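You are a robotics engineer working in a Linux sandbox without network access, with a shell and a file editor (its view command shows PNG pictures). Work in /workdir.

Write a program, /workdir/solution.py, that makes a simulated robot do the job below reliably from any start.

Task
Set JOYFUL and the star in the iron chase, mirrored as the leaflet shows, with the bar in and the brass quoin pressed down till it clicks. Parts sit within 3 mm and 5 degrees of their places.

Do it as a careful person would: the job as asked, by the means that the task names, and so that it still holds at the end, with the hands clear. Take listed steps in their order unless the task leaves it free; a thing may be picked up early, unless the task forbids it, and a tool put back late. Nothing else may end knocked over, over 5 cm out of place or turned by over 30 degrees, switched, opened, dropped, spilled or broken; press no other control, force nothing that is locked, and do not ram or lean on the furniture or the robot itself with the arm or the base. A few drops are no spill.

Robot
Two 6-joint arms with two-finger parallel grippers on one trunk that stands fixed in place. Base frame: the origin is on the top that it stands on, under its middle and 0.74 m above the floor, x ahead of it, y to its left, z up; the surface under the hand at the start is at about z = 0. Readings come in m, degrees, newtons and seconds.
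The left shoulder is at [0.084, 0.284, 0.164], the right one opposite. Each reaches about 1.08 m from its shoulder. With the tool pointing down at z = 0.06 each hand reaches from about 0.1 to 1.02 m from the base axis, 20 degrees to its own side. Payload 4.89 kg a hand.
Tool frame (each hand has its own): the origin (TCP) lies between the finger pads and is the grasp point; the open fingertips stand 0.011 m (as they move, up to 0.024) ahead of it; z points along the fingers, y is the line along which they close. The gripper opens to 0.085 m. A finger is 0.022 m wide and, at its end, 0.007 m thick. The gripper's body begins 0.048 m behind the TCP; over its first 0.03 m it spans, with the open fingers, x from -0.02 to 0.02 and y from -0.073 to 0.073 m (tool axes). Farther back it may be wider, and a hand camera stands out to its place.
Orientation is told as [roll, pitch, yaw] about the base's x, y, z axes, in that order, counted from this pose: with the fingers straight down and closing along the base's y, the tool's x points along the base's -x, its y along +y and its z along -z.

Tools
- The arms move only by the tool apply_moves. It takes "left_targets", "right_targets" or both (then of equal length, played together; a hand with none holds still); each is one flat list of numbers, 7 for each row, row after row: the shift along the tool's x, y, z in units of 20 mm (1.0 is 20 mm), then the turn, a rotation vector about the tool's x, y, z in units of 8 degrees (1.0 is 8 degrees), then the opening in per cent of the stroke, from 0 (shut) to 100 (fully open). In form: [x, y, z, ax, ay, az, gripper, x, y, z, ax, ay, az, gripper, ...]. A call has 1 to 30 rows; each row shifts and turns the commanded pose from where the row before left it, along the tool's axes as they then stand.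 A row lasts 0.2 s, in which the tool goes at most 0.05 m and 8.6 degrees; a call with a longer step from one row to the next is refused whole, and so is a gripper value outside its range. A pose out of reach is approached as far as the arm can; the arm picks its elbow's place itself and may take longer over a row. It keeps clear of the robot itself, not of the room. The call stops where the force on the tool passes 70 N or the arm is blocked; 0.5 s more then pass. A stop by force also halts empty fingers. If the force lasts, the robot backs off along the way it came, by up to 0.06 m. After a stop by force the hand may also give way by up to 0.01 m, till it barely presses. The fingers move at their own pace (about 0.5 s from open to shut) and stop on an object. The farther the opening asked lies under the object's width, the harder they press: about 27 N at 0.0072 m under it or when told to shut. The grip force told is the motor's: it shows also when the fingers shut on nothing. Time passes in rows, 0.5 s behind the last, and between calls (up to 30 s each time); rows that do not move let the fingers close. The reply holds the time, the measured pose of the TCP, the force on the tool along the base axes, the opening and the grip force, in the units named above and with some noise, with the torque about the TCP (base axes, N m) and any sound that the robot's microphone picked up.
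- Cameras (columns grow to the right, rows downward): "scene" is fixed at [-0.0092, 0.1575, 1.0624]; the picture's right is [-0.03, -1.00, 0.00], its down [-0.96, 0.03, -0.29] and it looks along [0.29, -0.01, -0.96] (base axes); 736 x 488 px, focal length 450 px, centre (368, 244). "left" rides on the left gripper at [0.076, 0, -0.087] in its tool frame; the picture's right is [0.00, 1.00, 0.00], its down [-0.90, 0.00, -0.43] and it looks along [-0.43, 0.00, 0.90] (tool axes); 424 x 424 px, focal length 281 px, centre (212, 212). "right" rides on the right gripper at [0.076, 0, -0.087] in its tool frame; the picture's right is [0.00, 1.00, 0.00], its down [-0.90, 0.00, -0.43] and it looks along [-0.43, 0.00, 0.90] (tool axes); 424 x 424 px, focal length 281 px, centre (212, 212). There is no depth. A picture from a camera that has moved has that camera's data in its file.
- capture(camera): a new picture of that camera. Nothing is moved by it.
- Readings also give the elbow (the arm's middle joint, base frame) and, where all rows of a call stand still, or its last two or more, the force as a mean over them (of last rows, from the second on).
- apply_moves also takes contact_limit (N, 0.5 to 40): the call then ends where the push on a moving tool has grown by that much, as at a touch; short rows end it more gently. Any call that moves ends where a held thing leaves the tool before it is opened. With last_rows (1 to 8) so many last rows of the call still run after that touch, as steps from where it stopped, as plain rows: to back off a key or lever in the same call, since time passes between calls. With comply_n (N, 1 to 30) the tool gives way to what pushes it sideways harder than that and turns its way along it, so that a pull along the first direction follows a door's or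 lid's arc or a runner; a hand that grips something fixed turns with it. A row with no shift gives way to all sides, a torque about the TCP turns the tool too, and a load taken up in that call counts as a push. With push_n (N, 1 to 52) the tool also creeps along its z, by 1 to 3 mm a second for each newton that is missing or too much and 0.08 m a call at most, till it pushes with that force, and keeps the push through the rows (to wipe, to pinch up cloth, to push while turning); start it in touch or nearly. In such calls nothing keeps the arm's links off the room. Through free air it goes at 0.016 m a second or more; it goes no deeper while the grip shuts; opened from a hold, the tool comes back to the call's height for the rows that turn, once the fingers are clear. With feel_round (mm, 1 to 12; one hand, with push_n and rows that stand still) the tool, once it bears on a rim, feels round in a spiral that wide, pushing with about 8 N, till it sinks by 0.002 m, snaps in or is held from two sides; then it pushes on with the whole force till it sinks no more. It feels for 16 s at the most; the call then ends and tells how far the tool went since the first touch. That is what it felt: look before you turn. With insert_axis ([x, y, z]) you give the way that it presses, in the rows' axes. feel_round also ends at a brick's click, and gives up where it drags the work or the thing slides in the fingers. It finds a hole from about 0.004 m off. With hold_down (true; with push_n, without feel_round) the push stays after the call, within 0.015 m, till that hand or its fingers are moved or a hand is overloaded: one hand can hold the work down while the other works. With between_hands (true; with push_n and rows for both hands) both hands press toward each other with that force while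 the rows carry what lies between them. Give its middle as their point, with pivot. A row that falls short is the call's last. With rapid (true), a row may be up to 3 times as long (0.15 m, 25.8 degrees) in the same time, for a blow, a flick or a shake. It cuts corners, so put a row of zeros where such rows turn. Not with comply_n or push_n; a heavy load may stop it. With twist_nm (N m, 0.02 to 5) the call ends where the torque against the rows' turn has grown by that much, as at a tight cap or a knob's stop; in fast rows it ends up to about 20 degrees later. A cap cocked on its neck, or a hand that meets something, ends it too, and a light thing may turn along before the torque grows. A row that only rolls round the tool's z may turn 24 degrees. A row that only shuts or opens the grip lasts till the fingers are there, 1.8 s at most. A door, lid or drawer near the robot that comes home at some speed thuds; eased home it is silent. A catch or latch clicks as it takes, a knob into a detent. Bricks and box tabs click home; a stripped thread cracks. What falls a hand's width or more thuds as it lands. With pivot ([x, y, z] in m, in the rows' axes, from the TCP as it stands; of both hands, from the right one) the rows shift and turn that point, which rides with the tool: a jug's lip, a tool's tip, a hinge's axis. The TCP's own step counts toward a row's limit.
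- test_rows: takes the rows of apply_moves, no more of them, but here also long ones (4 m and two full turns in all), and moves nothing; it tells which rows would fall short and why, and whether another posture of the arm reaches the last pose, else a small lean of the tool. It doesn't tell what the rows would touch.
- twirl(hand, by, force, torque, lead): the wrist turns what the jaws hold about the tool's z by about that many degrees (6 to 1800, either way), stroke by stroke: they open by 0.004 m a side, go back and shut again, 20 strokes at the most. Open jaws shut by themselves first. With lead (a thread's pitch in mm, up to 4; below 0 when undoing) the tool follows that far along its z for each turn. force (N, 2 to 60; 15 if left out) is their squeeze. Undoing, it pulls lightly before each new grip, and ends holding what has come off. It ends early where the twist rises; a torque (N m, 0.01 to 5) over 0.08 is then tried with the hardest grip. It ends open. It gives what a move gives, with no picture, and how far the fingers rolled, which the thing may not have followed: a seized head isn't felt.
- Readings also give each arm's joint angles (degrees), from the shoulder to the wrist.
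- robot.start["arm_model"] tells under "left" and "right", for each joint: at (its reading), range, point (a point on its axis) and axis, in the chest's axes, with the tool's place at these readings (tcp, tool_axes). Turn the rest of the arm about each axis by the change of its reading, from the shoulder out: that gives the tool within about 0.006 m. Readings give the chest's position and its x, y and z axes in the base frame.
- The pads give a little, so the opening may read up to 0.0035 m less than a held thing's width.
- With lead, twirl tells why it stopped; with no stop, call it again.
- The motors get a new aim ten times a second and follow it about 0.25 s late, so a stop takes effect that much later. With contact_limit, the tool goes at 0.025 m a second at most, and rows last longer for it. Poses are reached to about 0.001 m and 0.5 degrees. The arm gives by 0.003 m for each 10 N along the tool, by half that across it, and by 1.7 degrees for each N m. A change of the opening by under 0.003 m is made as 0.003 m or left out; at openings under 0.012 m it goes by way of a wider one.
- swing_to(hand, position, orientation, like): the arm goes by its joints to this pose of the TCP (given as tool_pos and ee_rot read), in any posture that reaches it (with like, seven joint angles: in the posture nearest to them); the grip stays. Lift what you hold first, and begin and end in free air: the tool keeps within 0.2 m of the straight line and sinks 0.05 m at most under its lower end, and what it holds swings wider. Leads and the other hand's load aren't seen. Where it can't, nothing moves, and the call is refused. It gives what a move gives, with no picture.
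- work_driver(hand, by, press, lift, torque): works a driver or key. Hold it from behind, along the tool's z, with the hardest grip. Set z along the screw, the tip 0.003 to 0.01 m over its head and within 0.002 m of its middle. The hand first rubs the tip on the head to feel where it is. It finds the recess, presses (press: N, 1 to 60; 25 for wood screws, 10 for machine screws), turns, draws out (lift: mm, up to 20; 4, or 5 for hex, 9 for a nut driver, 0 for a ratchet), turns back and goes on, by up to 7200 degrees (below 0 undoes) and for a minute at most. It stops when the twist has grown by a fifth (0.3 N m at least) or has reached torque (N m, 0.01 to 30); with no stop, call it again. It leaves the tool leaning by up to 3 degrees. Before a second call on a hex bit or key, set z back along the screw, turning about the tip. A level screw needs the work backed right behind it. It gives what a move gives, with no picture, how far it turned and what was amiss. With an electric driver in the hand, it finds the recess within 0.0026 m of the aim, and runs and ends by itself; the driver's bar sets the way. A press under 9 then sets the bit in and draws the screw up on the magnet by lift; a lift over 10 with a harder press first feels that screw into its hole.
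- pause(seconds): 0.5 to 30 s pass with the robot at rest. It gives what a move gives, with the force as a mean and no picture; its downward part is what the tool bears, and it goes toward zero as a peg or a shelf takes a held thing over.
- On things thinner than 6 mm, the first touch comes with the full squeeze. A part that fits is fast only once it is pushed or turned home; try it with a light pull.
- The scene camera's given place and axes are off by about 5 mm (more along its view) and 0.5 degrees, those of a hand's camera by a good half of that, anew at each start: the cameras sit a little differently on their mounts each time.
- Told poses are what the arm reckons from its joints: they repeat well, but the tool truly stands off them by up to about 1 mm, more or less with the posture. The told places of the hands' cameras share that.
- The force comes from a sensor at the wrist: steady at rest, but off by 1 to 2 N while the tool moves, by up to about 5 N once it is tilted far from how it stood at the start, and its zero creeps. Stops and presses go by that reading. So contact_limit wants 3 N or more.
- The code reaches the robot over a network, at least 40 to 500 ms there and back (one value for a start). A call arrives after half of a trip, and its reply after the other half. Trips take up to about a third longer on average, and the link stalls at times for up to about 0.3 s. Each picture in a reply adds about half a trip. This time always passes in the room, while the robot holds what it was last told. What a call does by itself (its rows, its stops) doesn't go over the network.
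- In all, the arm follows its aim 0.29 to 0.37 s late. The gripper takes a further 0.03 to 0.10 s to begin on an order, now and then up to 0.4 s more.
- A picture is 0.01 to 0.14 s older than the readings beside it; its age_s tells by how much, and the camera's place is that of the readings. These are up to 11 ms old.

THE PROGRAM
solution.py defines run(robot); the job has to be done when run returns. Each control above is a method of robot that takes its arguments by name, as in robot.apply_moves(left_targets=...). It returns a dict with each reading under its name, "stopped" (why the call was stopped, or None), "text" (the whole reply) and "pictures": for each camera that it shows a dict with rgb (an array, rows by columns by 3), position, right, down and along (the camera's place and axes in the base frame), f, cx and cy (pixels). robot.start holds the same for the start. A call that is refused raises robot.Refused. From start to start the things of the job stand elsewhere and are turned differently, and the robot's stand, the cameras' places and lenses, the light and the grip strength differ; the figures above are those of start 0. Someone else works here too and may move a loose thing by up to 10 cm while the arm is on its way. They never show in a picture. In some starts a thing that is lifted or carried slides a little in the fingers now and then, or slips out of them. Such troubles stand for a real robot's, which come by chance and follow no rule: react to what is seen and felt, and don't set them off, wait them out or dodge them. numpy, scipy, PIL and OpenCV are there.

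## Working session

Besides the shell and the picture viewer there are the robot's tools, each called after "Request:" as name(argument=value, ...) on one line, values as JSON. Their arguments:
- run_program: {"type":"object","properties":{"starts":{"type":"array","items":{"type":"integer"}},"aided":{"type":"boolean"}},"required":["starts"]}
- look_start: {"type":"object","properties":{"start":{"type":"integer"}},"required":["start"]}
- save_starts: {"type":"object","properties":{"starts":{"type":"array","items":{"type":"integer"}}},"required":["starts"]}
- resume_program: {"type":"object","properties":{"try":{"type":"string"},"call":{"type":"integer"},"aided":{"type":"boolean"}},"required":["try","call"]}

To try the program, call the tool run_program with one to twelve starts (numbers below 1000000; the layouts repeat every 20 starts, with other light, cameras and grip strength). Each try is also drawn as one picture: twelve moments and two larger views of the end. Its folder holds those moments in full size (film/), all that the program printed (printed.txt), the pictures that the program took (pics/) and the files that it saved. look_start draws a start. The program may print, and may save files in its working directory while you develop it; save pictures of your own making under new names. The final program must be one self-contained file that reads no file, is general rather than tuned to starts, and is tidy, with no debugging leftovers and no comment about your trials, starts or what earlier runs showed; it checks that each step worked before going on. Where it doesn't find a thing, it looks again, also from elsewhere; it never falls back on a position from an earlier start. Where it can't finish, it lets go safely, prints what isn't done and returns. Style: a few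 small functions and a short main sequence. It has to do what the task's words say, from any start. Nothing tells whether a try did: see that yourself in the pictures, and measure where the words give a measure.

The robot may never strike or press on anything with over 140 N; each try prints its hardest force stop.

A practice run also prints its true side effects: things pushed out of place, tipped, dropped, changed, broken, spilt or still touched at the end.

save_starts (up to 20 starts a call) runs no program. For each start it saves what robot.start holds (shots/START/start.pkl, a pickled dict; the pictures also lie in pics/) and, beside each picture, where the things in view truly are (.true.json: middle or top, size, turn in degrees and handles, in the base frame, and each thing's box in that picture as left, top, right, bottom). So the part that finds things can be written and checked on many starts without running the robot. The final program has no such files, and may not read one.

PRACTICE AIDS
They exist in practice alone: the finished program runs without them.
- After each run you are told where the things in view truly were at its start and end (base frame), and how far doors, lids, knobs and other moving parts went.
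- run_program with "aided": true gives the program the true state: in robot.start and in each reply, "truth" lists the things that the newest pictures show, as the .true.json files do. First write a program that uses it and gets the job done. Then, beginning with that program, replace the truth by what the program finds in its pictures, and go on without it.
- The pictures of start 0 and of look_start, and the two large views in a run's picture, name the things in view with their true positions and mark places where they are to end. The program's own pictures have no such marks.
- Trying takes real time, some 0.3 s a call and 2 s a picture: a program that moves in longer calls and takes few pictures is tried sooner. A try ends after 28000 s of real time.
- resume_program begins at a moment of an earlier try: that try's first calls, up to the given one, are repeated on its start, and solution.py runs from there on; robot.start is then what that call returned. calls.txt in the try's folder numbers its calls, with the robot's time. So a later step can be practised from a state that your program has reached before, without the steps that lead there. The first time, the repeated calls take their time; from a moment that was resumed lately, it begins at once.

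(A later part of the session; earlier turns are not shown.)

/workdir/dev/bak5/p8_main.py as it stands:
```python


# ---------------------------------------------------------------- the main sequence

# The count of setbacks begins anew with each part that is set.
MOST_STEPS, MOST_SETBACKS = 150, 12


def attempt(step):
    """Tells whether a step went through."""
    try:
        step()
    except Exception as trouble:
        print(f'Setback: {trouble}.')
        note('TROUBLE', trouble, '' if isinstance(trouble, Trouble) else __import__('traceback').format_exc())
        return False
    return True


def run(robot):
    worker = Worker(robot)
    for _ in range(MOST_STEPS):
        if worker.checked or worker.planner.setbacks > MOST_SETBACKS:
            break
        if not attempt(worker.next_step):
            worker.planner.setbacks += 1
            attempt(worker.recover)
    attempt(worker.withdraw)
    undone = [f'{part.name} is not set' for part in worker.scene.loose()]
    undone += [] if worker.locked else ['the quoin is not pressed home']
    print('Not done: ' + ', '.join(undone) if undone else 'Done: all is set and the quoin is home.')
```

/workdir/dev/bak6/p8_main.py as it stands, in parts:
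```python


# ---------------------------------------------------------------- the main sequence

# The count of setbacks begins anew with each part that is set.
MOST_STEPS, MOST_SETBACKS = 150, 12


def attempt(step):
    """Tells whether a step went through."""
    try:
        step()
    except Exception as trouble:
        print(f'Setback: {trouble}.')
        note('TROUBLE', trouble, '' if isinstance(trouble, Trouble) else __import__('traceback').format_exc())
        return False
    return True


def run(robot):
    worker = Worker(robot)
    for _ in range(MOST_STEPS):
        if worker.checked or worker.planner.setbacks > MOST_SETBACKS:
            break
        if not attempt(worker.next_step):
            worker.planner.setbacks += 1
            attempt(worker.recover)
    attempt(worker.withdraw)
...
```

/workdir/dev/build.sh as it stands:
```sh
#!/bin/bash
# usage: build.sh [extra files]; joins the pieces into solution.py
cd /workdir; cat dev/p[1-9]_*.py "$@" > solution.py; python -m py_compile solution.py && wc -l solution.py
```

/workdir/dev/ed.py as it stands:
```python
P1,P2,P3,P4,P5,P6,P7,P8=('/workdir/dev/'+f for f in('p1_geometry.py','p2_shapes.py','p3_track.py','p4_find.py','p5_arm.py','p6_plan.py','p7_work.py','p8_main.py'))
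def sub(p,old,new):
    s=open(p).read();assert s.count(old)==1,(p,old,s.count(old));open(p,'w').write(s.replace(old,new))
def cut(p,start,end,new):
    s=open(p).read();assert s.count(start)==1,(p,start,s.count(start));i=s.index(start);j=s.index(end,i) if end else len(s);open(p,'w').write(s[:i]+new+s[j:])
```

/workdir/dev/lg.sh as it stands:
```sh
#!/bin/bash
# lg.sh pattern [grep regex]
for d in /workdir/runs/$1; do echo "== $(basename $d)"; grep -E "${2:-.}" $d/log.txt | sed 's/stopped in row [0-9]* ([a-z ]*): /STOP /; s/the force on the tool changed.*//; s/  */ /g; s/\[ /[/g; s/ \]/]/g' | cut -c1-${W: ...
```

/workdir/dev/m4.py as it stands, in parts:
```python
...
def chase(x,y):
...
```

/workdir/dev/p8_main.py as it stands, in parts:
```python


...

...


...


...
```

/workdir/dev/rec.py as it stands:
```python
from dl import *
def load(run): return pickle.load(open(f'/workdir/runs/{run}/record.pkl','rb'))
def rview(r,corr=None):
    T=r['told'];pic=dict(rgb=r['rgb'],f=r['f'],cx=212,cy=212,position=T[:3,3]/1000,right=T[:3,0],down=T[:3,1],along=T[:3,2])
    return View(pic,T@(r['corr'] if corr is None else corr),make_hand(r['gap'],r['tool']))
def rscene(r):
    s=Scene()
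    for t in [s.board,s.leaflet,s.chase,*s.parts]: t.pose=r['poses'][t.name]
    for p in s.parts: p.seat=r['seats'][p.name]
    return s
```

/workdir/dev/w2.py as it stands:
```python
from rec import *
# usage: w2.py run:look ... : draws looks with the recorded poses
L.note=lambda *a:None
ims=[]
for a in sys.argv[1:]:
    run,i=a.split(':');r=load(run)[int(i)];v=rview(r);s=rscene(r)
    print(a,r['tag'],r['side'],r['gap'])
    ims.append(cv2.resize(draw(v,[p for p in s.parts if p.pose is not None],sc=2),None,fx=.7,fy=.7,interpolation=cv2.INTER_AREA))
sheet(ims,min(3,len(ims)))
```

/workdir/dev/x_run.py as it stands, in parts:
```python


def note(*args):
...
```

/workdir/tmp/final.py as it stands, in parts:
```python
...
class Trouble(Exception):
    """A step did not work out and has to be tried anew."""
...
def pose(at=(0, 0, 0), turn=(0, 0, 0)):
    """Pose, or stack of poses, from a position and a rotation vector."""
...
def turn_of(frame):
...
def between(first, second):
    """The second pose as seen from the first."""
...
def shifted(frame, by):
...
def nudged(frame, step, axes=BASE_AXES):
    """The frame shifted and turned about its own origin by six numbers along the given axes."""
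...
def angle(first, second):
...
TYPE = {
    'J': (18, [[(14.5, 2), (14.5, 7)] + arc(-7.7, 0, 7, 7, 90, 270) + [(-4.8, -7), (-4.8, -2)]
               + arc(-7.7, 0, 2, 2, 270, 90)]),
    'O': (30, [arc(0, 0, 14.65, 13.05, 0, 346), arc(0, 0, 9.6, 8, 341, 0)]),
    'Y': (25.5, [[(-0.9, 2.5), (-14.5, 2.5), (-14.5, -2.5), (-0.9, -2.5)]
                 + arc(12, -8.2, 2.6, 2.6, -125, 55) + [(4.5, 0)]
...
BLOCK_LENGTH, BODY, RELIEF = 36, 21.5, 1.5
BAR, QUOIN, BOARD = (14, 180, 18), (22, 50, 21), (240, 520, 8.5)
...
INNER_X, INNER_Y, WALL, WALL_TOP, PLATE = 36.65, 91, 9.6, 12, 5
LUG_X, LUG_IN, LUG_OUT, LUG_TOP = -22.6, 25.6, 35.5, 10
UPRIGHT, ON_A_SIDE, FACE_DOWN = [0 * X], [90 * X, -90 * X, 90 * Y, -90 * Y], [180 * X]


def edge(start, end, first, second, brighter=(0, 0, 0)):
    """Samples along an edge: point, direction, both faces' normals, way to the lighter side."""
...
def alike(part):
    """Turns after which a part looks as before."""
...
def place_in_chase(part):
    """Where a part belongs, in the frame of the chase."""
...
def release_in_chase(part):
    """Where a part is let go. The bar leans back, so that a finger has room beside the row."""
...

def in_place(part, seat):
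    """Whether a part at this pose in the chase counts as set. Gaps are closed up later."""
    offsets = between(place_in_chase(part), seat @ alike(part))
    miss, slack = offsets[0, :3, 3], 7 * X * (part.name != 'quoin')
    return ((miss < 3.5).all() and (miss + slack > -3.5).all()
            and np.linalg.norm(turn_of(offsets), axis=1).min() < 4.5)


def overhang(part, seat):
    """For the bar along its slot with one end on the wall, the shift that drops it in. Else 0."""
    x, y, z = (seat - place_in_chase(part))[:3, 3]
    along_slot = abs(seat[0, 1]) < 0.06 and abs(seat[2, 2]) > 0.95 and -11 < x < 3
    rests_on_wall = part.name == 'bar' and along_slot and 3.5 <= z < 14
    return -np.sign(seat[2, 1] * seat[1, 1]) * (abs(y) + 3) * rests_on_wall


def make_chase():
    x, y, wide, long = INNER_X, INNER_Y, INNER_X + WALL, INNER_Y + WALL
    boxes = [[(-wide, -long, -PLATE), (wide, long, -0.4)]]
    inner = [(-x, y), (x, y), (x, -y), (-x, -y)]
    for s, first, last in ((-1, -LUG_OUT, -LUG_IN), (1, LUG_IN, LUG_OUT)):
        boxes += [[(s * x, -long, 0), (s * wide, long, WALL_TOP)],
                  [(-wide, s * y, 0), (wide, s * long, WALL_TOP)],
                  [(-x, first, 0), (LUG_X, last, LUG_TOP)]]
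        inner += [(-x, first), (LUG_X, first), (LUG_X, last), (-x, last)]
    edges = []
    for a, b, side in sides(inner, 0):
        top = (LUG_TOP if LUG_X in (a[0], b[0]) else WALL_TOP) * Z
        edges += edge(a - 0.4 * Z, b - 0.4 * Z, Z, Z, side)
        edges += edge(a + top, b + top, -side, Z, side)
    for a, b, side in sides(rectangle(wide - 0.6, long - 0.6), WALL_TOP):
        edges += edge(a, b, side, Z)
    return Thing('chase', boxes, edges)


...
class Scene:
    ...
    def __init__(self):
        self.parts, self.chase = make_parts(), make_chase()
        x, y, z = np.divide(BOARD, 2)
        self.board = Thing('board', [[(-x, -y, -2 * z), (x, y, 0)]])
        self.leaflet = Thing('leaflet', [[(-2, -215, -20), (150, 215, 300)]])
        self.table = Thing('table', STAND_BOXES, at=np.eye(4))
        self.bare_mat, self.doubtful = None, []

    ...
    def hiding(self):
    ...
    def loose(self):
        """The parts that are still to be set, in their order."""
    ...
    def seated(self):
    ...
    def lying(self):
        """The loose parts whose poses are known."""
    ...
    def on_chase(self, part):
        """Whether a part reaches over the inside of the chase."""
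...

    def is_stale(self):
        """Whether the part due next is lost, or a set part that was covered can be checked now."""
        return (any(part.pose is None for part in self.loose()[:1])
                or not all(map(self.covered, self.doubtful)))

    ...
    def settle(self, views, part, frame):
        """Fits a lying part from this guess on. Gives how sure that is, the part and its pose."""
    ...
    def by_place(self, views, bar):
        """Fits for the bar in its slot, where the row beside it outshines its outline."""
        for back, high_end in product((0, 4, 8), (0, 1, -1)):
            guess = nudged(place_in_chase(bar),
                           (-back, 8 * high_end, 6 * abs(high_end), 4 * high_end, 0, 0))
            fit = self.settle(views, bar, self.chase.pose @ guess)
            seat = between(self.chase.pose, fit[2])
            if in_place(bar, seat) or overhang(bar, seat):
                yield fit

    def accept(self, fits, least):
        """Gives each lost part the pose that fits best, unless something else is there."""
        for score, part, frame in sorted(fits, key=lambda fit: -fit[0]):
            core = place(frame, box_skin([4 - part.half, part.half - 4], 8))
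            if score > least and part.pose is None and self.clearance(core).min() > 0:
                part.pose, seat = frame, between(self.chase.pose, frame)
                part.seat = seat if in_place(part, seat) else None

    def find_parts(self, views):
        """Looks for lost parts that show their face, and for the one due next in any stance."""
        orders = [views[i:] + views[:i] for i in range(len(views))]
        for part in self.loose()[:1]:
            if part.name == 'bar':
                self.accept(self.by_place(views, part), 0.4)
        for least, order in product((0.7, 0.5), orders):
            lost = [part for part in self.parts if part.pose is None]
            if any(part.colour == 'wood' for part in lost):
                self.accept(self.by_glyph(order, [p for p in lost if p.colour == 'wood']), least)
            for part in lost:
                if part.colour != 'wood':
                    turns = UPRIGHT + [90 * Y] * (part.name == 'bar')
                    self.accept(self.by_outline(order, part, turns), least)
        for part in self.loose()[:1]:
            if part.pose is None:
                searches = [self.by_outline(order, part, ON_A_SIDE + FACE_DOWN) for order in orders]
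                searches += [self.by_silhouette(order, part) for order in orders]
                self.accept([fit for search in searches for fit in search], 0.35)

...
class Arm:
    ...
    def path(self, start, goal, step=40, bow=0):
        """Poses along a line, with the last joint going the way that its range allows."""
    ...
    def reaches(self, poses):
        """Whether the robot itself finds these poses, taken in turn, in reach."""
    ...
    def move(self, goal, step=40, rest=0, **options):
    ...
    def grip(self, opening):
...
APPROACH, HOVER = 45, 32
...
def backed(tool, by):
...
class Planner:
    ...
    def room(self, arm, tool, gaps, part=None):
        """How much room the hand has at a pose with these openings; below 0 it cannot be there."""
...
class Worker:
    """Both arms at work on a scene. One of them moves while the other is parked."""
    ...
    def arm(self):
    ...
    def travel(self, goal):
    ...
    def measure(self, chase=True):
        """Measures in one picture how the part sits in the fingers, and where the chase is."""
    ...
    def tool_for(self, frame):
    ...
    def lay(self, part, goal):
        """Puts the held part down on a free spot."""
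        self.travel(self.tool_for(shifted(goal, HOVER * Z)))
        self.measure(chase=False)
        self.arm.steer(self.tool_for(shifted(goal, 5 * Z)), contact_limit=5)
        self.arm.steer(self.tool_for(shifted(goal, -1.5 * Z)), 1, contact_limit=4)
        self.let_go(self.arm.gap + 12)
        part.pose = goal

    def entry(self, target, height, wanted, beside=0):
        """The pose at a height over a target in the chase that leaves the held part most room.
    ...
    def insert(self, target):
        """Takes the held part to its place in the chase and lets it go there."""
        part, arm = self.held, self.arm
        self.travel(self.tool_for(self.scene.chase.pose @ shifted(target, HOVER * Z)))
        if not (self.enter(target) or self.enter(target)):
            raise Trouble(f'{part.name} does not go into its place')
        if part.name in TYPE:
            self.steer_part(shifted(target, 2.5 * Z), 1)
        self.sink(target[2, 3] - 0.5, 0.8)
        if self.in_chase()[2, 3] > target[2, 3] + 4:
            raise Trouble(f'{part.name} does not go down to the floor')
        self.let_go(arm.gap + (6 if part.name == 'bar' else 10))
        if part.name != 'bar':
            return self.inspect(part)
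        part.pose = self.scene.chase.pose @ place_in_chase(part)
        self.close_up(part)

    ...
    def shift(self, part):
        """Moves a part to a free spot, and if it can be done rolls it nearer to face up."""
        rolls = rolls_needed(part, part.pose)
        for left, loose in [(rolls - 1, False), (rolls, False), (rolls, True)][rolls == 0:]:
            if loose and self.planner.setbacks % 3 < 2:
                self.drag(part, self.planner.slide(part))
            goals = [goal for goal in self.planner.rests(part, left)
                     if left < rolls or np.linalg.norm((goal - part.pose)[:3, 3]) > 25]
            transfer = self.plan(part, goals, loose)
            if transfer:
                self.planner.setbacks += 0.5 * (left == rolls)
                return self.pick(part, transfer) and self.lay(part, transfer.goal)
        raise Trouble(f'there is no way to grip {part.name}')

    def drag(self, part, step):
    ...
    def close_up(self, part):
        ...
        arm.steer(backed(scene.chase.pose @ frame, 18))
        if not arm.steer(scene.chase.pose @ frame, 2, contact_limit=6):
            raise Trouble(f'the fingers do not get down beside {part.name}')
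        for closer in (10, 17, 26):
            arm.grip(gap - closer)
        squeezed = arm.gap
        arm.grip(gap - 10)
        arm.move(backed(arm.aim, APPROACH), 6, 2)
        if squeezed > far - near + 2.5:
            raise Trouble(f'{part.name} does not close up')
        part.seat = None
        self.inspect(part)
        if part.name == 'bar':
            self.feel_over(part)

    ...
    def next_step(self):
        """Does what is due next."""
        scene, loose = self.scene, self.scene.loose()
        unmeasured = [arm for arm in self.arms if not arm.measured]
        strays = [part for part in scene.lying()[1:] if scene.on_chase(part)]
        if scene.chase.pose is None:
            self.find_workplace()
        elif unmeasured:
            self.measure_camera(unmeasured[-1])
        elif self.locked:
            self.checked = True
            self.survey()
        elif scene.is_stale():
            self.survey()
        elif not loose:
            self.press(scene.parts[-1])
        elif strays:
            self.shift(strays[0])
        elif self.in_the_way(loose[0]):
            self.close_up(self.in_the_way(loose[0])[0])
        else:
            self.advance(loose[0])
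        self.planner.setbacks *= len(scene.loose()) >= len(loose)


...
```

```bash
cd /workdir/dev; export OMP_NUM_THREADS=1; mkdir -p bak7; cp p*.py bak7/; python - <<'E'
from ed import *
sub(P2,'''UPRIGHT, ON_A_SIDE, FACE_DOWN = [0 * X], [90 * X, -90 * X, 90 * Y, -90 * Y], [180 * X]
''','''UPRIGHT, ON_A_SIDE, FACE_DOWN = [0 * X], [90 * X, -90 * X, 90 * Y, -90 * Y], [180 * X]
# The bar in the chase when it has fallen on its side next to the row.
TOPPLED = pose((INNER_X - BLOCK_LENGTH - BAR[2] / 2, 0, BAR[0] / 2), -90 * Y)
''')
sub(P4,"self.bare_mat, self.doubtful = None, []","self.bare_mat, self.doubtful, self.outgoing = None, [], set()")
sub(P4,'''    def is_stale(self):''','''    def strays(self):
        """The parts that have to come off the chase before the work can go on."""
        return [part for part in self.lying()
                if self.on_chase(part) and (part in self.outgoing or part is not self.loose()[0])]

    def turn_out(self, part):
        """Marks a part in the chase as one that has to be taken out and set anew."""
        part.seat = None
        self.outgoing.add(part)

    def is_stale(self):''')
sub(P4,"part.seat = seat if in_place(part, seat) else None\n                note","part.seat = seat if in_place(part, seat) and part not in self.outgoing else None\n                note")
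sub(P4,'''        for part in self.loose()[:1]:
            if part.name == 'bar':
                self.accept(self.by_place(views, part), 0.4)
''','''        if bar in self.outgoing:
            self.accept([self.settle(views, bar, self.chase.pose @ TOPPLED)], 0.4)
        elif bar in self.loose()[:1]:
            self.accept(self.by_place(views, bar), 0.4)
''')
sub(P4,"orders = [views[i:] + views[:i] for i in range(len(views))]","orders, bar = [views[i:] + views[:i] for i in range(len(views))], self.parts[-2]")
sub(P4,"[90 * Y] * (part.name == 'bar')","[90 * Y] * (part is bar)")
sub(P7,'''        if squeezed > far - near + 2.5:
''','''        if squeezed > far - near + 2.5:
            if part.name == 'bar':
                scene.turn_out(part)
''')
sub(P7,'''        part.pose = goal
''','''        part.pose = goal
        self.scene.outgoing.discard(part)
''')
sub(P7,'''        part, arm = self.held, self.arm
        self.travel(''','''        part, arm = self.held, self.arm
        self.scene.outgoing.discard(part)
        self.travel(''')
sub(P7,'''        """Moves a part to a free spot, and if it can be done rolls it nearer to face up."""
''','''        """Moves a part to a free spot, and if it can be done rolls it nearer to face up.

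        Where the row leaves the fingers no room at a toppled bar, its last block has to go first.
        """
''')
sub(P7,'''        raise Trouble(f'there is no way to grip {part.name}')
''','''        if part.name == 'bar' and part in self.scene.outgoing and self.scene.on_chase(part):
            return self.scene.turn_out(self.scene.seated()[-1])
        raise Trouble(f'there is no way to grip {part.name}')
''')
sub(P7,"        strays = [part for part in scene.lying()[1:] if scene.on_chase(part)]\n","")
sub(P7,'''        elif strays:
            self.shift(strays[0])''','''        elif scene.strays():
            self.shift(scene.strays()[0])''')
E
cd ..; bash dev/build.sh dev/x_run.py; sed -n '366,372p' runs/041_start2010/calls.txt
```

```text
1925 solution.py
366 518.6 s apply_moves
367 519.5 s apply_moves
368 521.1 s apply_moves
369 522.5 s apply_moves
370 522.6 s test_rows
371 528.1 s apply_moves
372 529.1 s pause
```

Request:
resume_program(try="041_start2010", call=369)

```text
start 2010: the program crashed; ended at 523 s after 0 calls; force stops 0; side effects: none; picture: runs/042_start2010/film.png
truly, at the start (base frame, m): letter j block middle [0.463, -0.021, 0.009], turned -90.0 degrees; letter o block middle [0.223, -0.423, 0.02], turned 6.0 degrees; letter y block middle [0.207, 0.002, 0.02], turned -67.0 degrees; letter f block middle [0.325, -0.325, 0.02], turned -170.0 degrees; letter u block middle [0.337, 0.076, 0.02], turned -178.0 degrees; letter l block middle [0.419, -0.379, 0.02], turned -120.0 degrees; star block middle [0.302, 0.015, 0.02], turned -136.0 degrees; spacing bar middle [0.403, -0.175, 0.017], turned -90.0 degrees; brass quoin middle [0.349, -0.093, 0.019], turned 88.0 degrees; jute twine middle [0.63, -0.605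, 0.037], turned 90.0 degrees; greeting in type leaflet middle [0.589, -0.164, 0.133], turned -84.0 degrees; envelope pack middle [0.62, 0.315, 0.01], turned -83.0 degrees
truly, at the end (base frame, m): letter j block middle [0.283, -0.257, 0.025], turned -90.0 degrees; letter o block middle [0.283, -0.232, 0.025], turned 90.0 degrees; letter y block middle [0.283, -0.204, 0.025], turned -90.0 degrees; letter f block middle [0.283, -0.18, 0.025], turned -90.0 degrees; letter u block middle [0.283, -0.154, 0.025], turned -90.0 degrees; letter l block middle [0.283, -0.13, 0.025], turned -90.0 degrees; star block middle [0.283, -0.103, 0.025], turned -90.0 degrees; spacing bar middle [0.254, -0.175, 0.02], turned -91.0 degrees; brass quoin middle [0.349, -0.093, 0.019], turned 88.0 degrees; iron chase middle [0.265, -0.175, 0.017], turned -90.0 degrees; letterpress board middle [0.315, -0.175, 0.004], turned -90.0 degrees; greeting in type leaflet middle [0.589, -0.164, 0.133], turned -84.0 degrees; envelope pack middle [0.62, 0.315, 0.01], turned -83.0 degrees
Traceback (most recent call last):
  File "solution.py", line 1923, in run
    _run(robot)
    ~~~~^^^^^^^
  File "solution.py", line 1884, in run
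    worker = Worker(robot)
  File "solution.py", line 1921, in <lambda>
    Worker.__init__ = lambda self, robot: (init(self, robot), W.append(self))[0]
                                           ~~~~^^^^^^^^^^^^^
  File "solution.py", line 1402, in __init__
    self.arms = [Arm(robot, side) for side in ('right', 'left')]
                 ~~~^^^^^^^^^^^^^
  File "solution.py", line 1097, in __init__
    self.mount = between(self.tool, camera_pose(robot.start['pictures'][side]))
                                                ~~~~~~~~~~~~~~~~~~~~~~~^^^^^^
KeyError: 'right'
```

```bash
cd /workdir; cat > dev/x_resume.py <<'E'


MOST_SETBACKS = 12
_run3 = run


def run(robot):
    for side in ('left', 'right'):
        if side not in robot.start['pictures']:
            robot.start['pictures'][side] = robot.capture(camera=side)['pictures'][side]
    _run3(robot)
E
bash dev/build.sh dev/x_run.py dev/x_resume.py
```

```text
1936 solution.py
```

Request:
resume_program(try="041_start2010", call=369)

```text
start 2010: the program ran to its end; ended at 1272 s after 484 calls; force stops 0; side effects: none; picture: runs/043_start2010/film.png
truly, at the start (base frame, m): letter j block middle [0.463, -0.021, 0.009], turned -90.0 degrees; letter o block middle [0.223, -0.423, 0.02], turned 6.0 degrees; letter y block middle [0.207, 0.002, 0.02], turned -67.0 degrees; letter f block middle [0.325, -0.325, 0.02], turned -170.0 degrees; letter u block middle [0.337, 0.076, 0.02], turned -178.0 degrees; letter l block middle [0.419, -0.379, 0.02], turned -120.0 degrees; star block middle [0.302, 0.015, 0.02], turned -136.0 degrees; spacing bar middle [0.403, -0.175, 0.017], turned -90.0 degrees; brass quoin middle [0.349, -0.093, 0.019], turned 88.0 degrees; jute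 twine middle [0.63, -0.605, 0.037], turned 90.0 degrees; greeting in type leaflet middle [0.589, -0.164, 0.133], turned -84.0 degrees; envelope pack middle [0.62, 0.315, 0.01], turned -83.0 degrees
truly, at the end (base frame, m): letter j block middle [0.282, -0.257, 0.025], turned -90.0 degrees; letter o block middle [0.282, -0.232, 0.025], turned 90.0 degrees; letter y block middle [0.282, -0.204, 0.025], turned -90.0 degrees; letter f block middle [0.282, -0.18, 0.025], turned -90.0 degrees; letter u block middle [0.282, -0.155, 0.025], turned -90.0 degrees; letter l block middle [0.282, -0.13, 0.025], turned -90.0 degrees; star block middle [0.282, -0.103, 0.025], turned -90.0 degrees; spacing bar middle [0.257, -0.175, 0.022], turned 90.0 degrees; brass quoin middle [0.238, -0.175, 0.024], turned 89.0 degrees; greeting in type leaflet middle [0.589, -0.164, 0.133], turned -84.0 degrees
Setback: bar had to be slid along.
Setback: there is no way to grip bar.
Setback: bar had to be slid along.
Setback: bar does not close up.
Done: all is set and the quoin is home.
```

```bash
cd /workdir/dev; W=170 ./lg.sh '043*' 'found|TROUBLE|pick |squeeze|drag|rejected|gap|SEAT bar|no way|press|feel|in hand bar'
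```

```text
== 043_start2010
 73 found star 0.74 [283. -102. 24.] -0/0 True
 77 found L 0.73 [283. -129. 24.] -0/0 True
 84 found bar 0.71 [250. -175. 20.] -1/15 False
 86 found U 0.76 [283. -154. 24.] -0/0 True
 86 found J 0.68 [283. -258. 24.] 1/8 False
 86 found O 0.68 [283. -232. 24.] -180/0 True
 86 found F 0.65 [283. -179. 24.] 0/0 True
 86 found Y 0.63 [283. -204. 24.] -0/0 True
 87 found quoin 0.64 [349. -92. 19.] -2/0 False
 112 drag bar [-70. 0.02 0.] True
 134 dragged [-48.06 0.36 -17.28] [0.3 0.4 0.3]
 134 TROUBLE bar had to be slid along 
 149 found J 0.90 [281. -257. 24.] -0/0 True
 153 found quoin 0.76 [349. -93. 19.] -2/0 False
 161 found bar 0.64 [250. -175. 20.] -67/90 False
 167 drag bar None False
 177 TROUBLE there is no way to grip bar 
 211 found bar 0.56 [253. -171. 36.] -1/1 False
 212 found quoin 0.76 [350. -93. 19.] -2/0 False
 219 drag bar [-0.01 -7.27 -0.] True
 228 dragged [-1.01 -0.97 -20.29] [-1.3 -0.2 6.5]
 228 TROUBLE bar had to be slid along 
 246 found bar 0.49 [250. -175. 22.] -0/0 True
 250 found quoin 0.65 [349. -93. 19.] -2/0 False
 280 squeeze bar 63.70000000000001 [-3.7 0.2 0.4] 22.5
 284 TROUBLE bar does not close up 
 299 found bar 0.88 [255. -174. 21.] -34/90 False
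 299 found quoin 0.76 [349. -93. 19.] -2/0 False
 301 drag bar None False
 314 found star 1.06 [282. -103. 24.] -0/0 False
 314 pick star rolls 0 right hold [-0. 0. 28.65] lean 0 open 50 moved [0.25 -0.55 0.01] [-0. 0. 0.]
 320 gap 35.9 36.0
 338 drag bar None False
 353 found L 0.94 [282. -130. 24.] 0/0 False
 353 pick L rolls 0 right hold [2.5 0. 28.65] lean 0 open 50 moved [0.49 -0.58 0.] [-0. -0. 0.24]
 359 gap 35.9 36.0
 385 found U 0.93 [281. -154. 24.] -1/0 False
 385 pick U rolls 0 right hold [2.5 0. 28.65] lean 0 open 50 moved [-0.66 -0.02 0.01] [0. 0. -0.17]
 389 gap 35.9 36.0
 416 found F 0.97 [282. -180. 24.] 0/0 False
 416 pick F rolls 0 right hold [2.5 0. 28.65] lean 0 open 50 moved [0.37 -0.72 0.01] [-0. -0. 0.79]
 420 gap 35.9 36.0
 442 found bar 0.74 [253. -175. 21.] -32/90 False
 442 pick bar rolls 2 right hold [-2.5 0. 24.13] lean 30 open 25 moved [-1.59 -0.33 0.01] [0.82 -0. 0.]
 447 gap 17.9 18.0
 462 in hand bar fit 0.67 moved [0.62 -0.04 0.25] [-0. -3.04 -0.03]
 476 found F 0.98 [316. -355. 19.] 0/0 False
 476 pick F rolls 0 right hold [2.5 0. 28.65] lean 0 open 50 moved [0.19 -0.03 0.02] [-0. 0. 0.18]
 481 gap 35.9 36.0
 515 found U 1.06 [375. -254. 19.] -89/0 False
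 515 pick U rolls 0 right hold [-0. 0. 26.65] lean 0 open 50 moved [-0.1 0.3 0.01] [0.01 -0. 0.63]
 519 gap 35.9 36.0
 562 found L 1.01 [396. -14. 19.] 0/0 False
 562 pick L rolls 0 right hold [0. 0. 22.9] lean 15 open 50 moved [0.2 0.27 0.01] [0.02 0. 0.32]
 566 gap 35.9 36.0
 582 found L 1.02 [375. -195. 19.] -0/0 False
 582 pick L rolls 0 right hold [2.5 0. 26.65] lean 0 open 50 moved [-0.04 -0.74 0.01] [0. 0. -0.13]
 586 gap 35.9 36.0
 618 found star 1.05 [316. 4. 19.] -0/0 False
 618 pick star rolls 0 right hold [-0. 0. 26.65] lean 0 open 50 moved [0.44 -0.99 0.02] [0.01 0. -0.15]
 624 gap 35.9 36.0
 659 found bar 1.08 [375. 46. 98.] -90/90 False
 659 pick bar rolls 1 left hold [0. 0. 24.4] lean 60 open 28 moved [0.02 0.23 -0.04] [-0.03 0.23 0.01]
 663 gap 14.0 14.0
 672 in hand bar fit 1.03 moved [0.04 0. 0.] [0. -0. -0.]
 686 found bar 1.04 [315. 5. 18.] -90/0 False
 686 pick bar rolls 0 left hold [2.5 0. 28.72] lean 15 open 28 moved [-0.78 -0.1 0.02] [0.03 0. 0.06]
 690 gap 14.0 14.0
 697 in hand bar fit 0.95 moved [-0.36 0.03 -0.06] [0. -0.09 0.04]
 706 in hand bar fit 1.03 moved [-0.01 0.01 -0.04] [0. -0.02 0.01]
 733 squeeze bar 60.1 [-0.2 0.5 3.2] 12.0
 739 SEAT bar fit 0.94 score 0.94 57 [-0.43 -0.16 0.] free 0.97 [-0.38 -0.13 0.48] 1.2
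 745 feel True [-0.68 -0.17 -0.13] 0.7000000000000001
 755 found quoin 1.05 [349. -93. 19.] -2/0 False
 755 pick quoin rolls 0 left hold [2.5 0. 24.5] lean 0 open 64 moved [0.95 0.05 0.01] [-0. 0. -0.14]
 759 gap 49.9 50.0
 795 press 20 33.800000000000004 [-1.7 4.9 20.1] True None
 808 SEAT bar fit 0.84 score 0.84 117 [-0.32 -0.17 0.] free 0.84 [-0.19 -0.13 0.63] 0.3
```

View /workdir/runs/043_start2010/film.png

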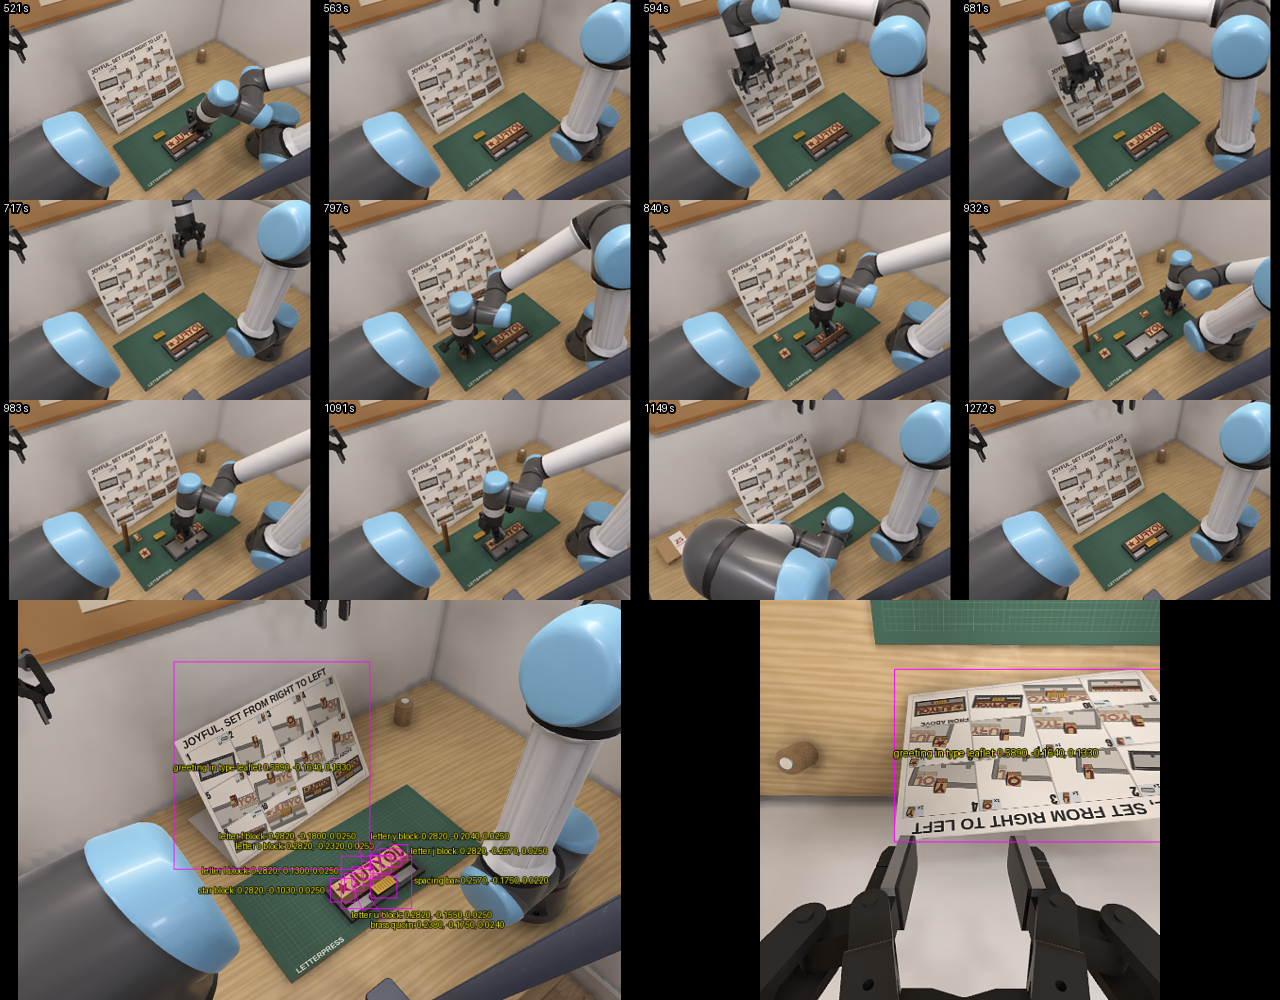

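```bash
cd /workdir/dev; export OMP_NUM_THREADS=1; cp bak7/p*.py .; python - <<'E'
from ed import *
cut(P2,'def in_place(part, seat):','def make_chase','''def in_place(part, seat):
    """Whether a part at this pose in the chase counts as set.

    Gaps are closed up later, and only then is it felt whether the bar has fallen on its side.
    """
    offsets = between(place_in_chase(part), seat @ alike(part))
    miss, slack = offsets[0, :3, 3], 7 * X * (part.name != 'quoin')
    turns = np.linalg.norm(turn_of(offsets), axis=1)
    askew = angle(offsets[:, :3, 1], Y) if part.name == 'bar' else turns
    return (miss < 3.5).all() and (miss + slack > -3.5).all() and askew.min() < 4.5


def overhang(part, seat):
    """For the bar along its slot with one end on the wall, the shift that drops it in. Else 0."""
    x, y, z = (seat - place_in_chase(part))[:3, 3]
    rests_on_wall = part.name == 'bar' and abs(seat[0, 1]) < 0.06 and -11 < x < 3 and 3.5 <= z < 14
    return -np.sign(seat[2, 1] * seat[1, 1]) * (abs(y) + 3) * rests_on_wall


''')
sub(P2,'''UPRIGHT, ON_A_SIDE, FACE_DOWN = [0 * X], [90 * X, -90 * X, 90 * Y, -90 * Y], [180 * X]
''','''UPRIGHT, ON_A_SIDE, FACE_DOWN = [0 * X], [90 * X, -90 * X, 90 * Y, -90 * Y], [180 * X]
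# The bar in the chase when it has fallen on its side next to the row.
TOPPLED = pose((INNER_X - BLOCK_LENGTH - BAR[2] / 2, 0, BAR[0] / 2), -90 * Y)
''')
sub(P4,"self.bare_mat, self.doubtful = None, []","self.bare_mat, self.doubtful, self.outgoing = None, [], set()")
sub(P4,'''    def is_stale(self):''','''    def turn_out(self, part):
        """Marks a part in the chase as one that has to be taken out and set anew."""
        part.seat = None
        self.outgoing.add(part)

    def is_stale(self):''')
sub(P4,"part.seat = seat if in_place(part, seat) else None\n                note","part.seat = seat if in_place(part, seat) and part not in self.outgoing else None\n                note")
sub(P4,'''        for back, high_end in product((0, 4, 8), (0, 1, -1)):
            guess = nudged(place_in_chase(bar),
                           (-back, 8 * high_end, 6 * abs(high_end), 4 * high_end, 0, 0))
''','''        frames = [shifted(TOPPLED, -back * X) for back in (0, 4)]
        if bar not in self.outgoing:
            frames += [shifted(place_in_chase(bar), -back * X) for back in (0, 4, 8)]
        for frame, high_end in product(frames, (0, 1, -1)):
            guess = nudged(frame, (0, 8 * high_end, 6 * abs(high_end), 4 * high_end, 0, 0))
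''')
sub(P4,'''        for part in self.loose()[:1]:
            if part.name == 'bar':
                self.accept(self.by_place(views, part), 0.4)
''','''        if bar in self.outgoing or bar in self.loose()[:1]:
            self.accept(self.by_place(views, bar), 0.4)
''')
sub(P4,"orders = [views[i:] + views[:i] for i in range(len(views))]","orders, bar = [views[i:] + views[:i] for i in range(len(views))], self.parts[-2]")
sub(P4,"[90 * Y] * (part.name == 'bar')","[90 * Y] * (part is bar)")
sub(P7,'''        if squeezed > far - near + 2.5:
''','''        if squeezed > far - near + 2.5:
            if part.name == 'bar':
                scene.turn_out(part)
''')
sub(P7,'''        part.pose = goal
''','''        part.pose = goal
        self.scene.outgoing.discard(part)
''')
sub(P7,'''        part, arm = self.held, self.arm
        self.travel(''','''        part, arm = self.held, self.arm
        self.scene.outgoing.discard(part)
        self.travel(''')
sub(P7,'''        """Moves a part to a free spot, and if it can be done rolls it nearer to face up."""
''','''        """Moves a part to a free spot, and if it can be done rolls it nearer to face up.

        Where the row leaves the fingers no room at a toppled bar, its last block has to go first.
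        """
''')
sub(P7,'''        raise Trouble(f'there is no way to grip {part.name}')
''','''        if part.name == 'bar' and part in self.scene.outgoing and self.scene.on_chase(part):
            for block in self.scene.seated()[-1:]:
                self.scene.turn_out(block)
                return self.shift(block)
        raise Trouble(f'there is no way to grip {part.name}')
''')
E
cat > x_topple.py <<'E'


MOST_SETBACKS = 12
_run2 = run


def run(robot):
    import os
    n = len(os.listdir('/workdir/tmp/count2')); open(f'/workdir/tmp/count2/{n}', 'w')
    tilt, dy, dx, dz = [(-50, 0, -8, 22), (-60, 4, -8, 24), (-55, -12, -8, 24), (-45, 0, -10, 30), (-55, 25, -8, 24), (-55, -4, -8, 24),
                        (-35, 0, -12, 32), (-55, 0, -7, 20), (-18, 0, -10, 36), (-55, 10, -8, 24), (-18, 6, -12, 36), (-55, -30, -8, 24)][n % 12]
    state = dict(on=True)
    insert = Worker.insert

    def ins(self, target):
        part = self.held
        if part.name != 'bar' or not state['on']: return insert(self, target)
        state['on'] = False
        self.travel(self.tool_for(self.scene.chase.pose @ shifted(target, HOVER * Z)))
        self.measure()
        turn = between(release_in_chase(part), target)
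        frame = pose(place_in_chase(part)[:3, 3] + (dx, dy, dz), tilt * Y) @ turn
        tool = self.tool_for(self.scene.chase.pose @ frame)
        note('GREMLIN', tilt, dy, dx, dz, 'room', self.planner.room(self.arm, tool, [self.arm.gap + 8], part))
        if self.planner.room(self.arm, tool, [self.arm.gap + 8], part) > 0 and self.arm.reaches(self.arm.path(self.arm.aim, tool, 4)):
            self.arm.move(tool, 4, 2, contact_limit=6)
        self.arm.grip(self.arm.gap + 8); self.arm.move(backed(self.arm.aim, 40), 8); self.arm.grip(0)
        raise Trouble('gremlin')
    Worker.insert = ins
    _run2(robot)
E
mkdir -p ../tmp/count2; cd ..; bash dev/build.sh dev/x_run.py dev/x_resume.py
```

```text
1937 solution.py
```

Request:
resume_program(try="041_start2010", call=369)

```text
start 2010: the program ran to its end; ended at 1276 s after 506 calls; force stops 0; side effects: none; picture: runs/044_start2010/film.png
truly, at the start (base frame, m): letter j block middle [0.463, -0.021, 0.009], turned -90.0 degrees; letter o block middle [0.223, -0.423, 0.02], turned 6.0 degrees; letter y block middle [0.207, 0.002, 0.02], turned -67.0 degrees; letter f block middle [0.325, -0.325, 0.02], turned -170.0 degrees; letter u block middle [0.337, 0.076, 0.02], turned -178.0 degrees; letter l block middle [0.419, -0.379, 0.02], turned -120.0 degrees; star block middle [0.302, 0.015, 0.02], turned -136.0 degrees; spacing bar middle [0.403, -0.175, 0.017], turned -90.0 degrees; brass quoin middle [0.349, -0.093, 0.019], turned 88.0 degrees; jute twine middle [0.63, -0.605, 0.037], turned 90.0 degrees; greeting in type leaflet middle [0.589, -0.164, 0.133], turned -84.0 degrees; envelope pack middle [0.62, 0.315, 0.01], turned -83.0 degrees
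truly, at the end (base frame, m): letter j block middle [0.284, -0.257, 0.025], turned -90.0 degrees; letter o block middle [0.284, -0.232, 0.025], turned 90.0 degrees; letter y block middle [0.284, -0.204, 0.025], turned -90.0 degrees; letter f block middle [0.284, -0.18, 0.025], turned -90.0 degrees; letter u block middle [0.284, -0.155, 0.025], turned -90.0 degrees; letter l block middle [0.284, -0.13, 0.025], turned -90.0 degrees; star block middle [0.284, -0.103, 0.025], turned -90.0 degrees; spacing bar middle [0.259, -0.175, 0.022], turned -90.0 degrees; brass quoin middle [0.24, -0.175, 0.024], turned 90.0 degrees; greeting in type leaflet middle [0.589, -0.164, 0.133], turned -84.0 degrees
Setback: there is no way to grip bar.
Setback: bar had to be slid along.
Setback: bar does not close up.
Setback: F does not lie where it was seen.
Done: all is set and the quoin is home.
```

```bash
cd /workdir/dev; W=170 ./lg.sh '044*' 'found|TROUBLE|pick |squeeze|drag|rejected|SEAT bar|no way|press|feel|LOOK.*look_down' | head -60
```

```text
== 044_start2010
 9 LOOK 0 look_down
 60 LOOK 9 look_down
 63 LOOK 10 look_down
 67 LOOK 11 look_down
 69 found star 0.74 [284. -103. 24.] -0/0 True
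 80 found bar 0.71 [254. -175. 28.] 178/20 False
 83 found O 0.67 [283. -232. 24.] -0/0 True
 83 found J 0.67 [283. -257. 24.] 0/0 True
 83 found L 0.67 [284. -130. 24.] -0/0 True
 83 found U 0.66 [283. -154. 24.] -0/0 True
 83 found F 0.66 [283. -180. 24.] 0/0 True
 83 found Y 0.62 [283. -204. 24.] -0/0 True
 83 found quoin 0.63 [349. -93. 19.] -2/0 False
 90 drag bar None False
 100 TROUBLE there is no way to grip bar 
 123 LOOK 12 look_down
 126 LOOK 13 look_down
 129 LOOK 14 look_down
 131 found bar 0.73 [256. -177. 32.] 20/73 False
 132 found quoin 0.77 [349. -93. 19.] -2/0 False
 140 drag bar [0. 4.77 0.] True
 146 dragged [-0.6 0.98 -22.86] [0.3 0.5 0.7]
 146 TROUBLE bar had to be slid along 
 155 LOOK 15 look_down
 157 LOOK 16 look_down
 160 LOOK 17 look_down
 162 found bar 0.55 [255. -175. 21.] 115/90 True
 163 found quoin 0.77 [350. -93. 19.] -2/0 False
 186 squeeze bar 63.70000000000001 [-5.2 0.4 1.8] 22.0
 190 TROUBLE bar does not close up 
 198 LOOK 19 look_down
 201 LOOK 20 look_down
 204 LOOK 21 look_down
 205 found bar 0.89 [257. -175. 20.] 91/90 False
 208 found quoin 0.63 [350. -93. 19.] -2/0 False
 210 drag bar None False
 222 found star 1.08 [284. -102. 24.] -0/0 False
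 222 pick star rolls 0 right hold [-0. 0. 28.65] lean 0 open 50 moved [-0.31 -0.01 0.01] [0.01 0. 0.02]
 243 drag bar None False
 257 found L 1.04 [284. -130. 24.] -0/0 False
 257 pick L rolls 0 right hold [-2.5 0. 28.65] lean 0 open 50 moved [-0.67 0.02 0.01] [-0. -0. -0.05]
 292 found U 0.99 [284. -155. 24.] -0/0 False
 292 pick U rolls 0 right hold [-0. 0. 28.65] lean 0 open 50 moved [-0.74 -0.42 0.01] [0. -0. -0.19]
 330 TROUBLE F does not lie where it was seen 
 336 LOOK 29 look_down
 338 LOOK 30 look_down
 341 LOOK 31 look_down
 342 found bar 0.76 [257. -175. 21.] 89/90 False
 343 found U 0.90 [397. 45. 19.] 0/0 False
 343 found L 0.86 [377. -195. 19.] 0/0 False
 343 found star 0.85 [316. 5. 19.] -0/0 False
 343 found F 0.80 [284. -172. 24.] -0/0 False
 344 found quoin 0.74 [349. -94. 19.] -2/0 False
 346 drag bar None False
 357 found Y 0.89 [284. -204. 24.] -1/0 False
 357 pick Y rolls 0 right hold [-0. 0. 28.65] lean 0 open 50 moved [-0.13 0.54 0.01] [-0. -0. -0.26]
 381 found F 1.00 [284. -171. 24.] -0/0 False
 381 pick F rolls 0 right hold [0. 0. 23.79] lean 0 open 37 moved [-0.37 0.29 0.01] [0. 0.01 0.11]
 407 found bar 0.90 [256. -174. 21.] 90/90 False
```

```bash
cd /workdir/dev; export OMP_NUM_THREADS=1; W=170 ./lg.sh '044*' '.' | awk '$1>=284 && $1<=331'; python w2.py 044_start2010:26 044_start2010:27 044_start2010:28 044_start2010:13 044_start2010:16 044_start2010:18
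```

```text
 292 LOOK 26 pick
 292 found U 0.99 [284. -155. 24.] -0/0 False
 292 pick U rolls 0 right hold [-0. 0. 28.65] lean 0 open 50 moved [-0.74 -0.42 0.01] [0. -0. -0.19]
 297 gap 35.9 36.0
 306 LOOK 27 measure
 306 fits [0.82 0.79] free [0.45 -0. -0.7]
 306 in hand U fit 0.82 moved [0.01 0.01 -0.02] [0. 0.03 -0.]
 330 LOOK 28 pick
 330 TROUBLE F does not lie where it was seen 
044_start2010:26 pick right 50.7
044_start2010:27 measure right 35.9
044_start2010:28 pick right 50.7
044_start2010:13 look_down right 85.3
044_start2010:16 look_down right 85.3
044_start2010:18 close_up right 82.4
```

View /workdir/tmp/a.png

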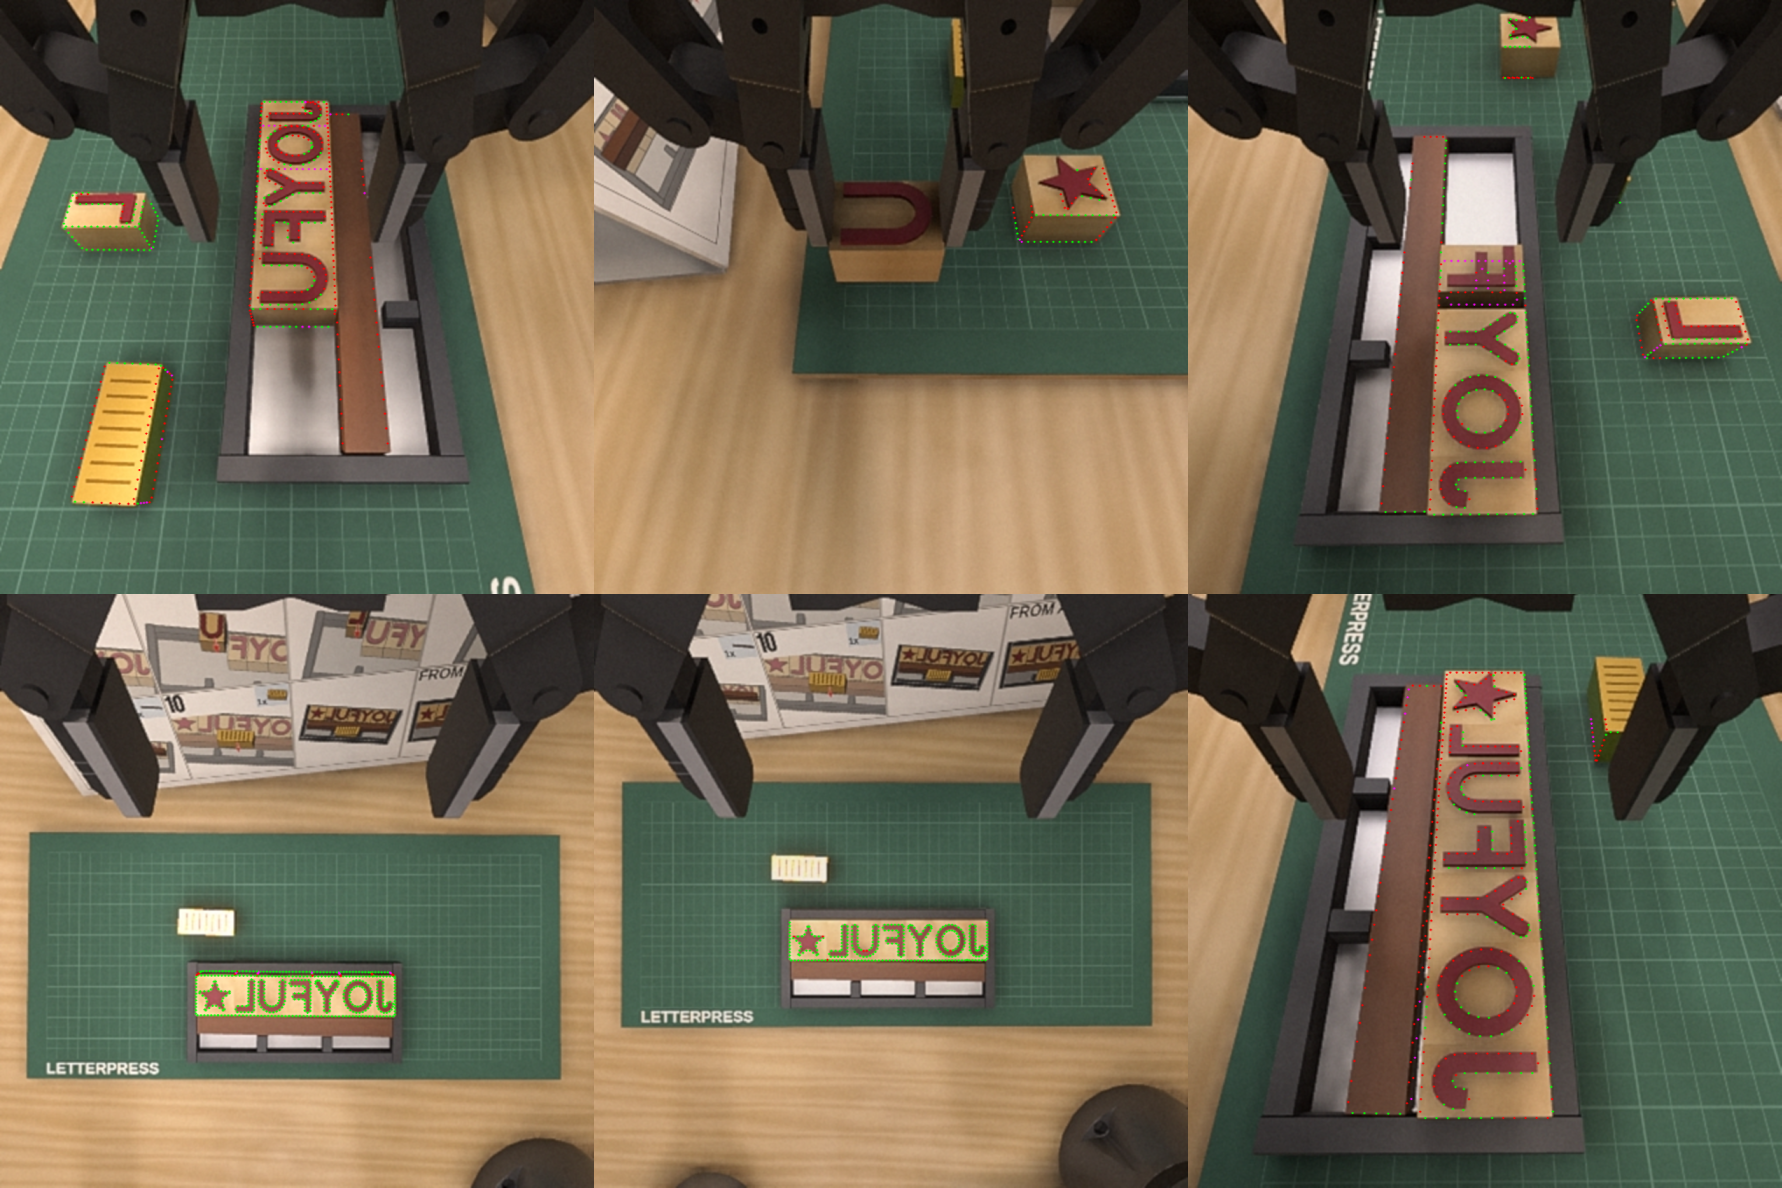

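```bash
cd /workdir/dev; export OMP_NUM_THREADS=1; python - <<'E'
from ed import *
sub(P7,'''        if part.name == 'bar' and part in self.scene.outgoing and self.scene.on_chase(part):
            for block in self.scene.seated()[-1:]:
                self.scene.turn_out(block)
                return self.shift(block)
''','''        for block in self.scene.pinning(part)[-1:]:
            self.scene.turn_out(block)
            return self.shift(block)
''')
sub(P4,'''    def is_stale(self):''','''    def pinning(self, part):
        """For a bar that has to come out of the chase, the blocks that stand beside it."""
        pinned = part.name == 'bar' and part in self.outgoing and self.on_chase(part)
        return [block for block in self.hiding()
                if pinned and block.name in TYPE and self.on_chase(block)]

    def is_stale(self):''')
E
rm -f ../tmp/count2/*; cd ..; bash dev/build.sh dev/x_run.py dev/x_topple.py
```

```text
1961 solution.py
```

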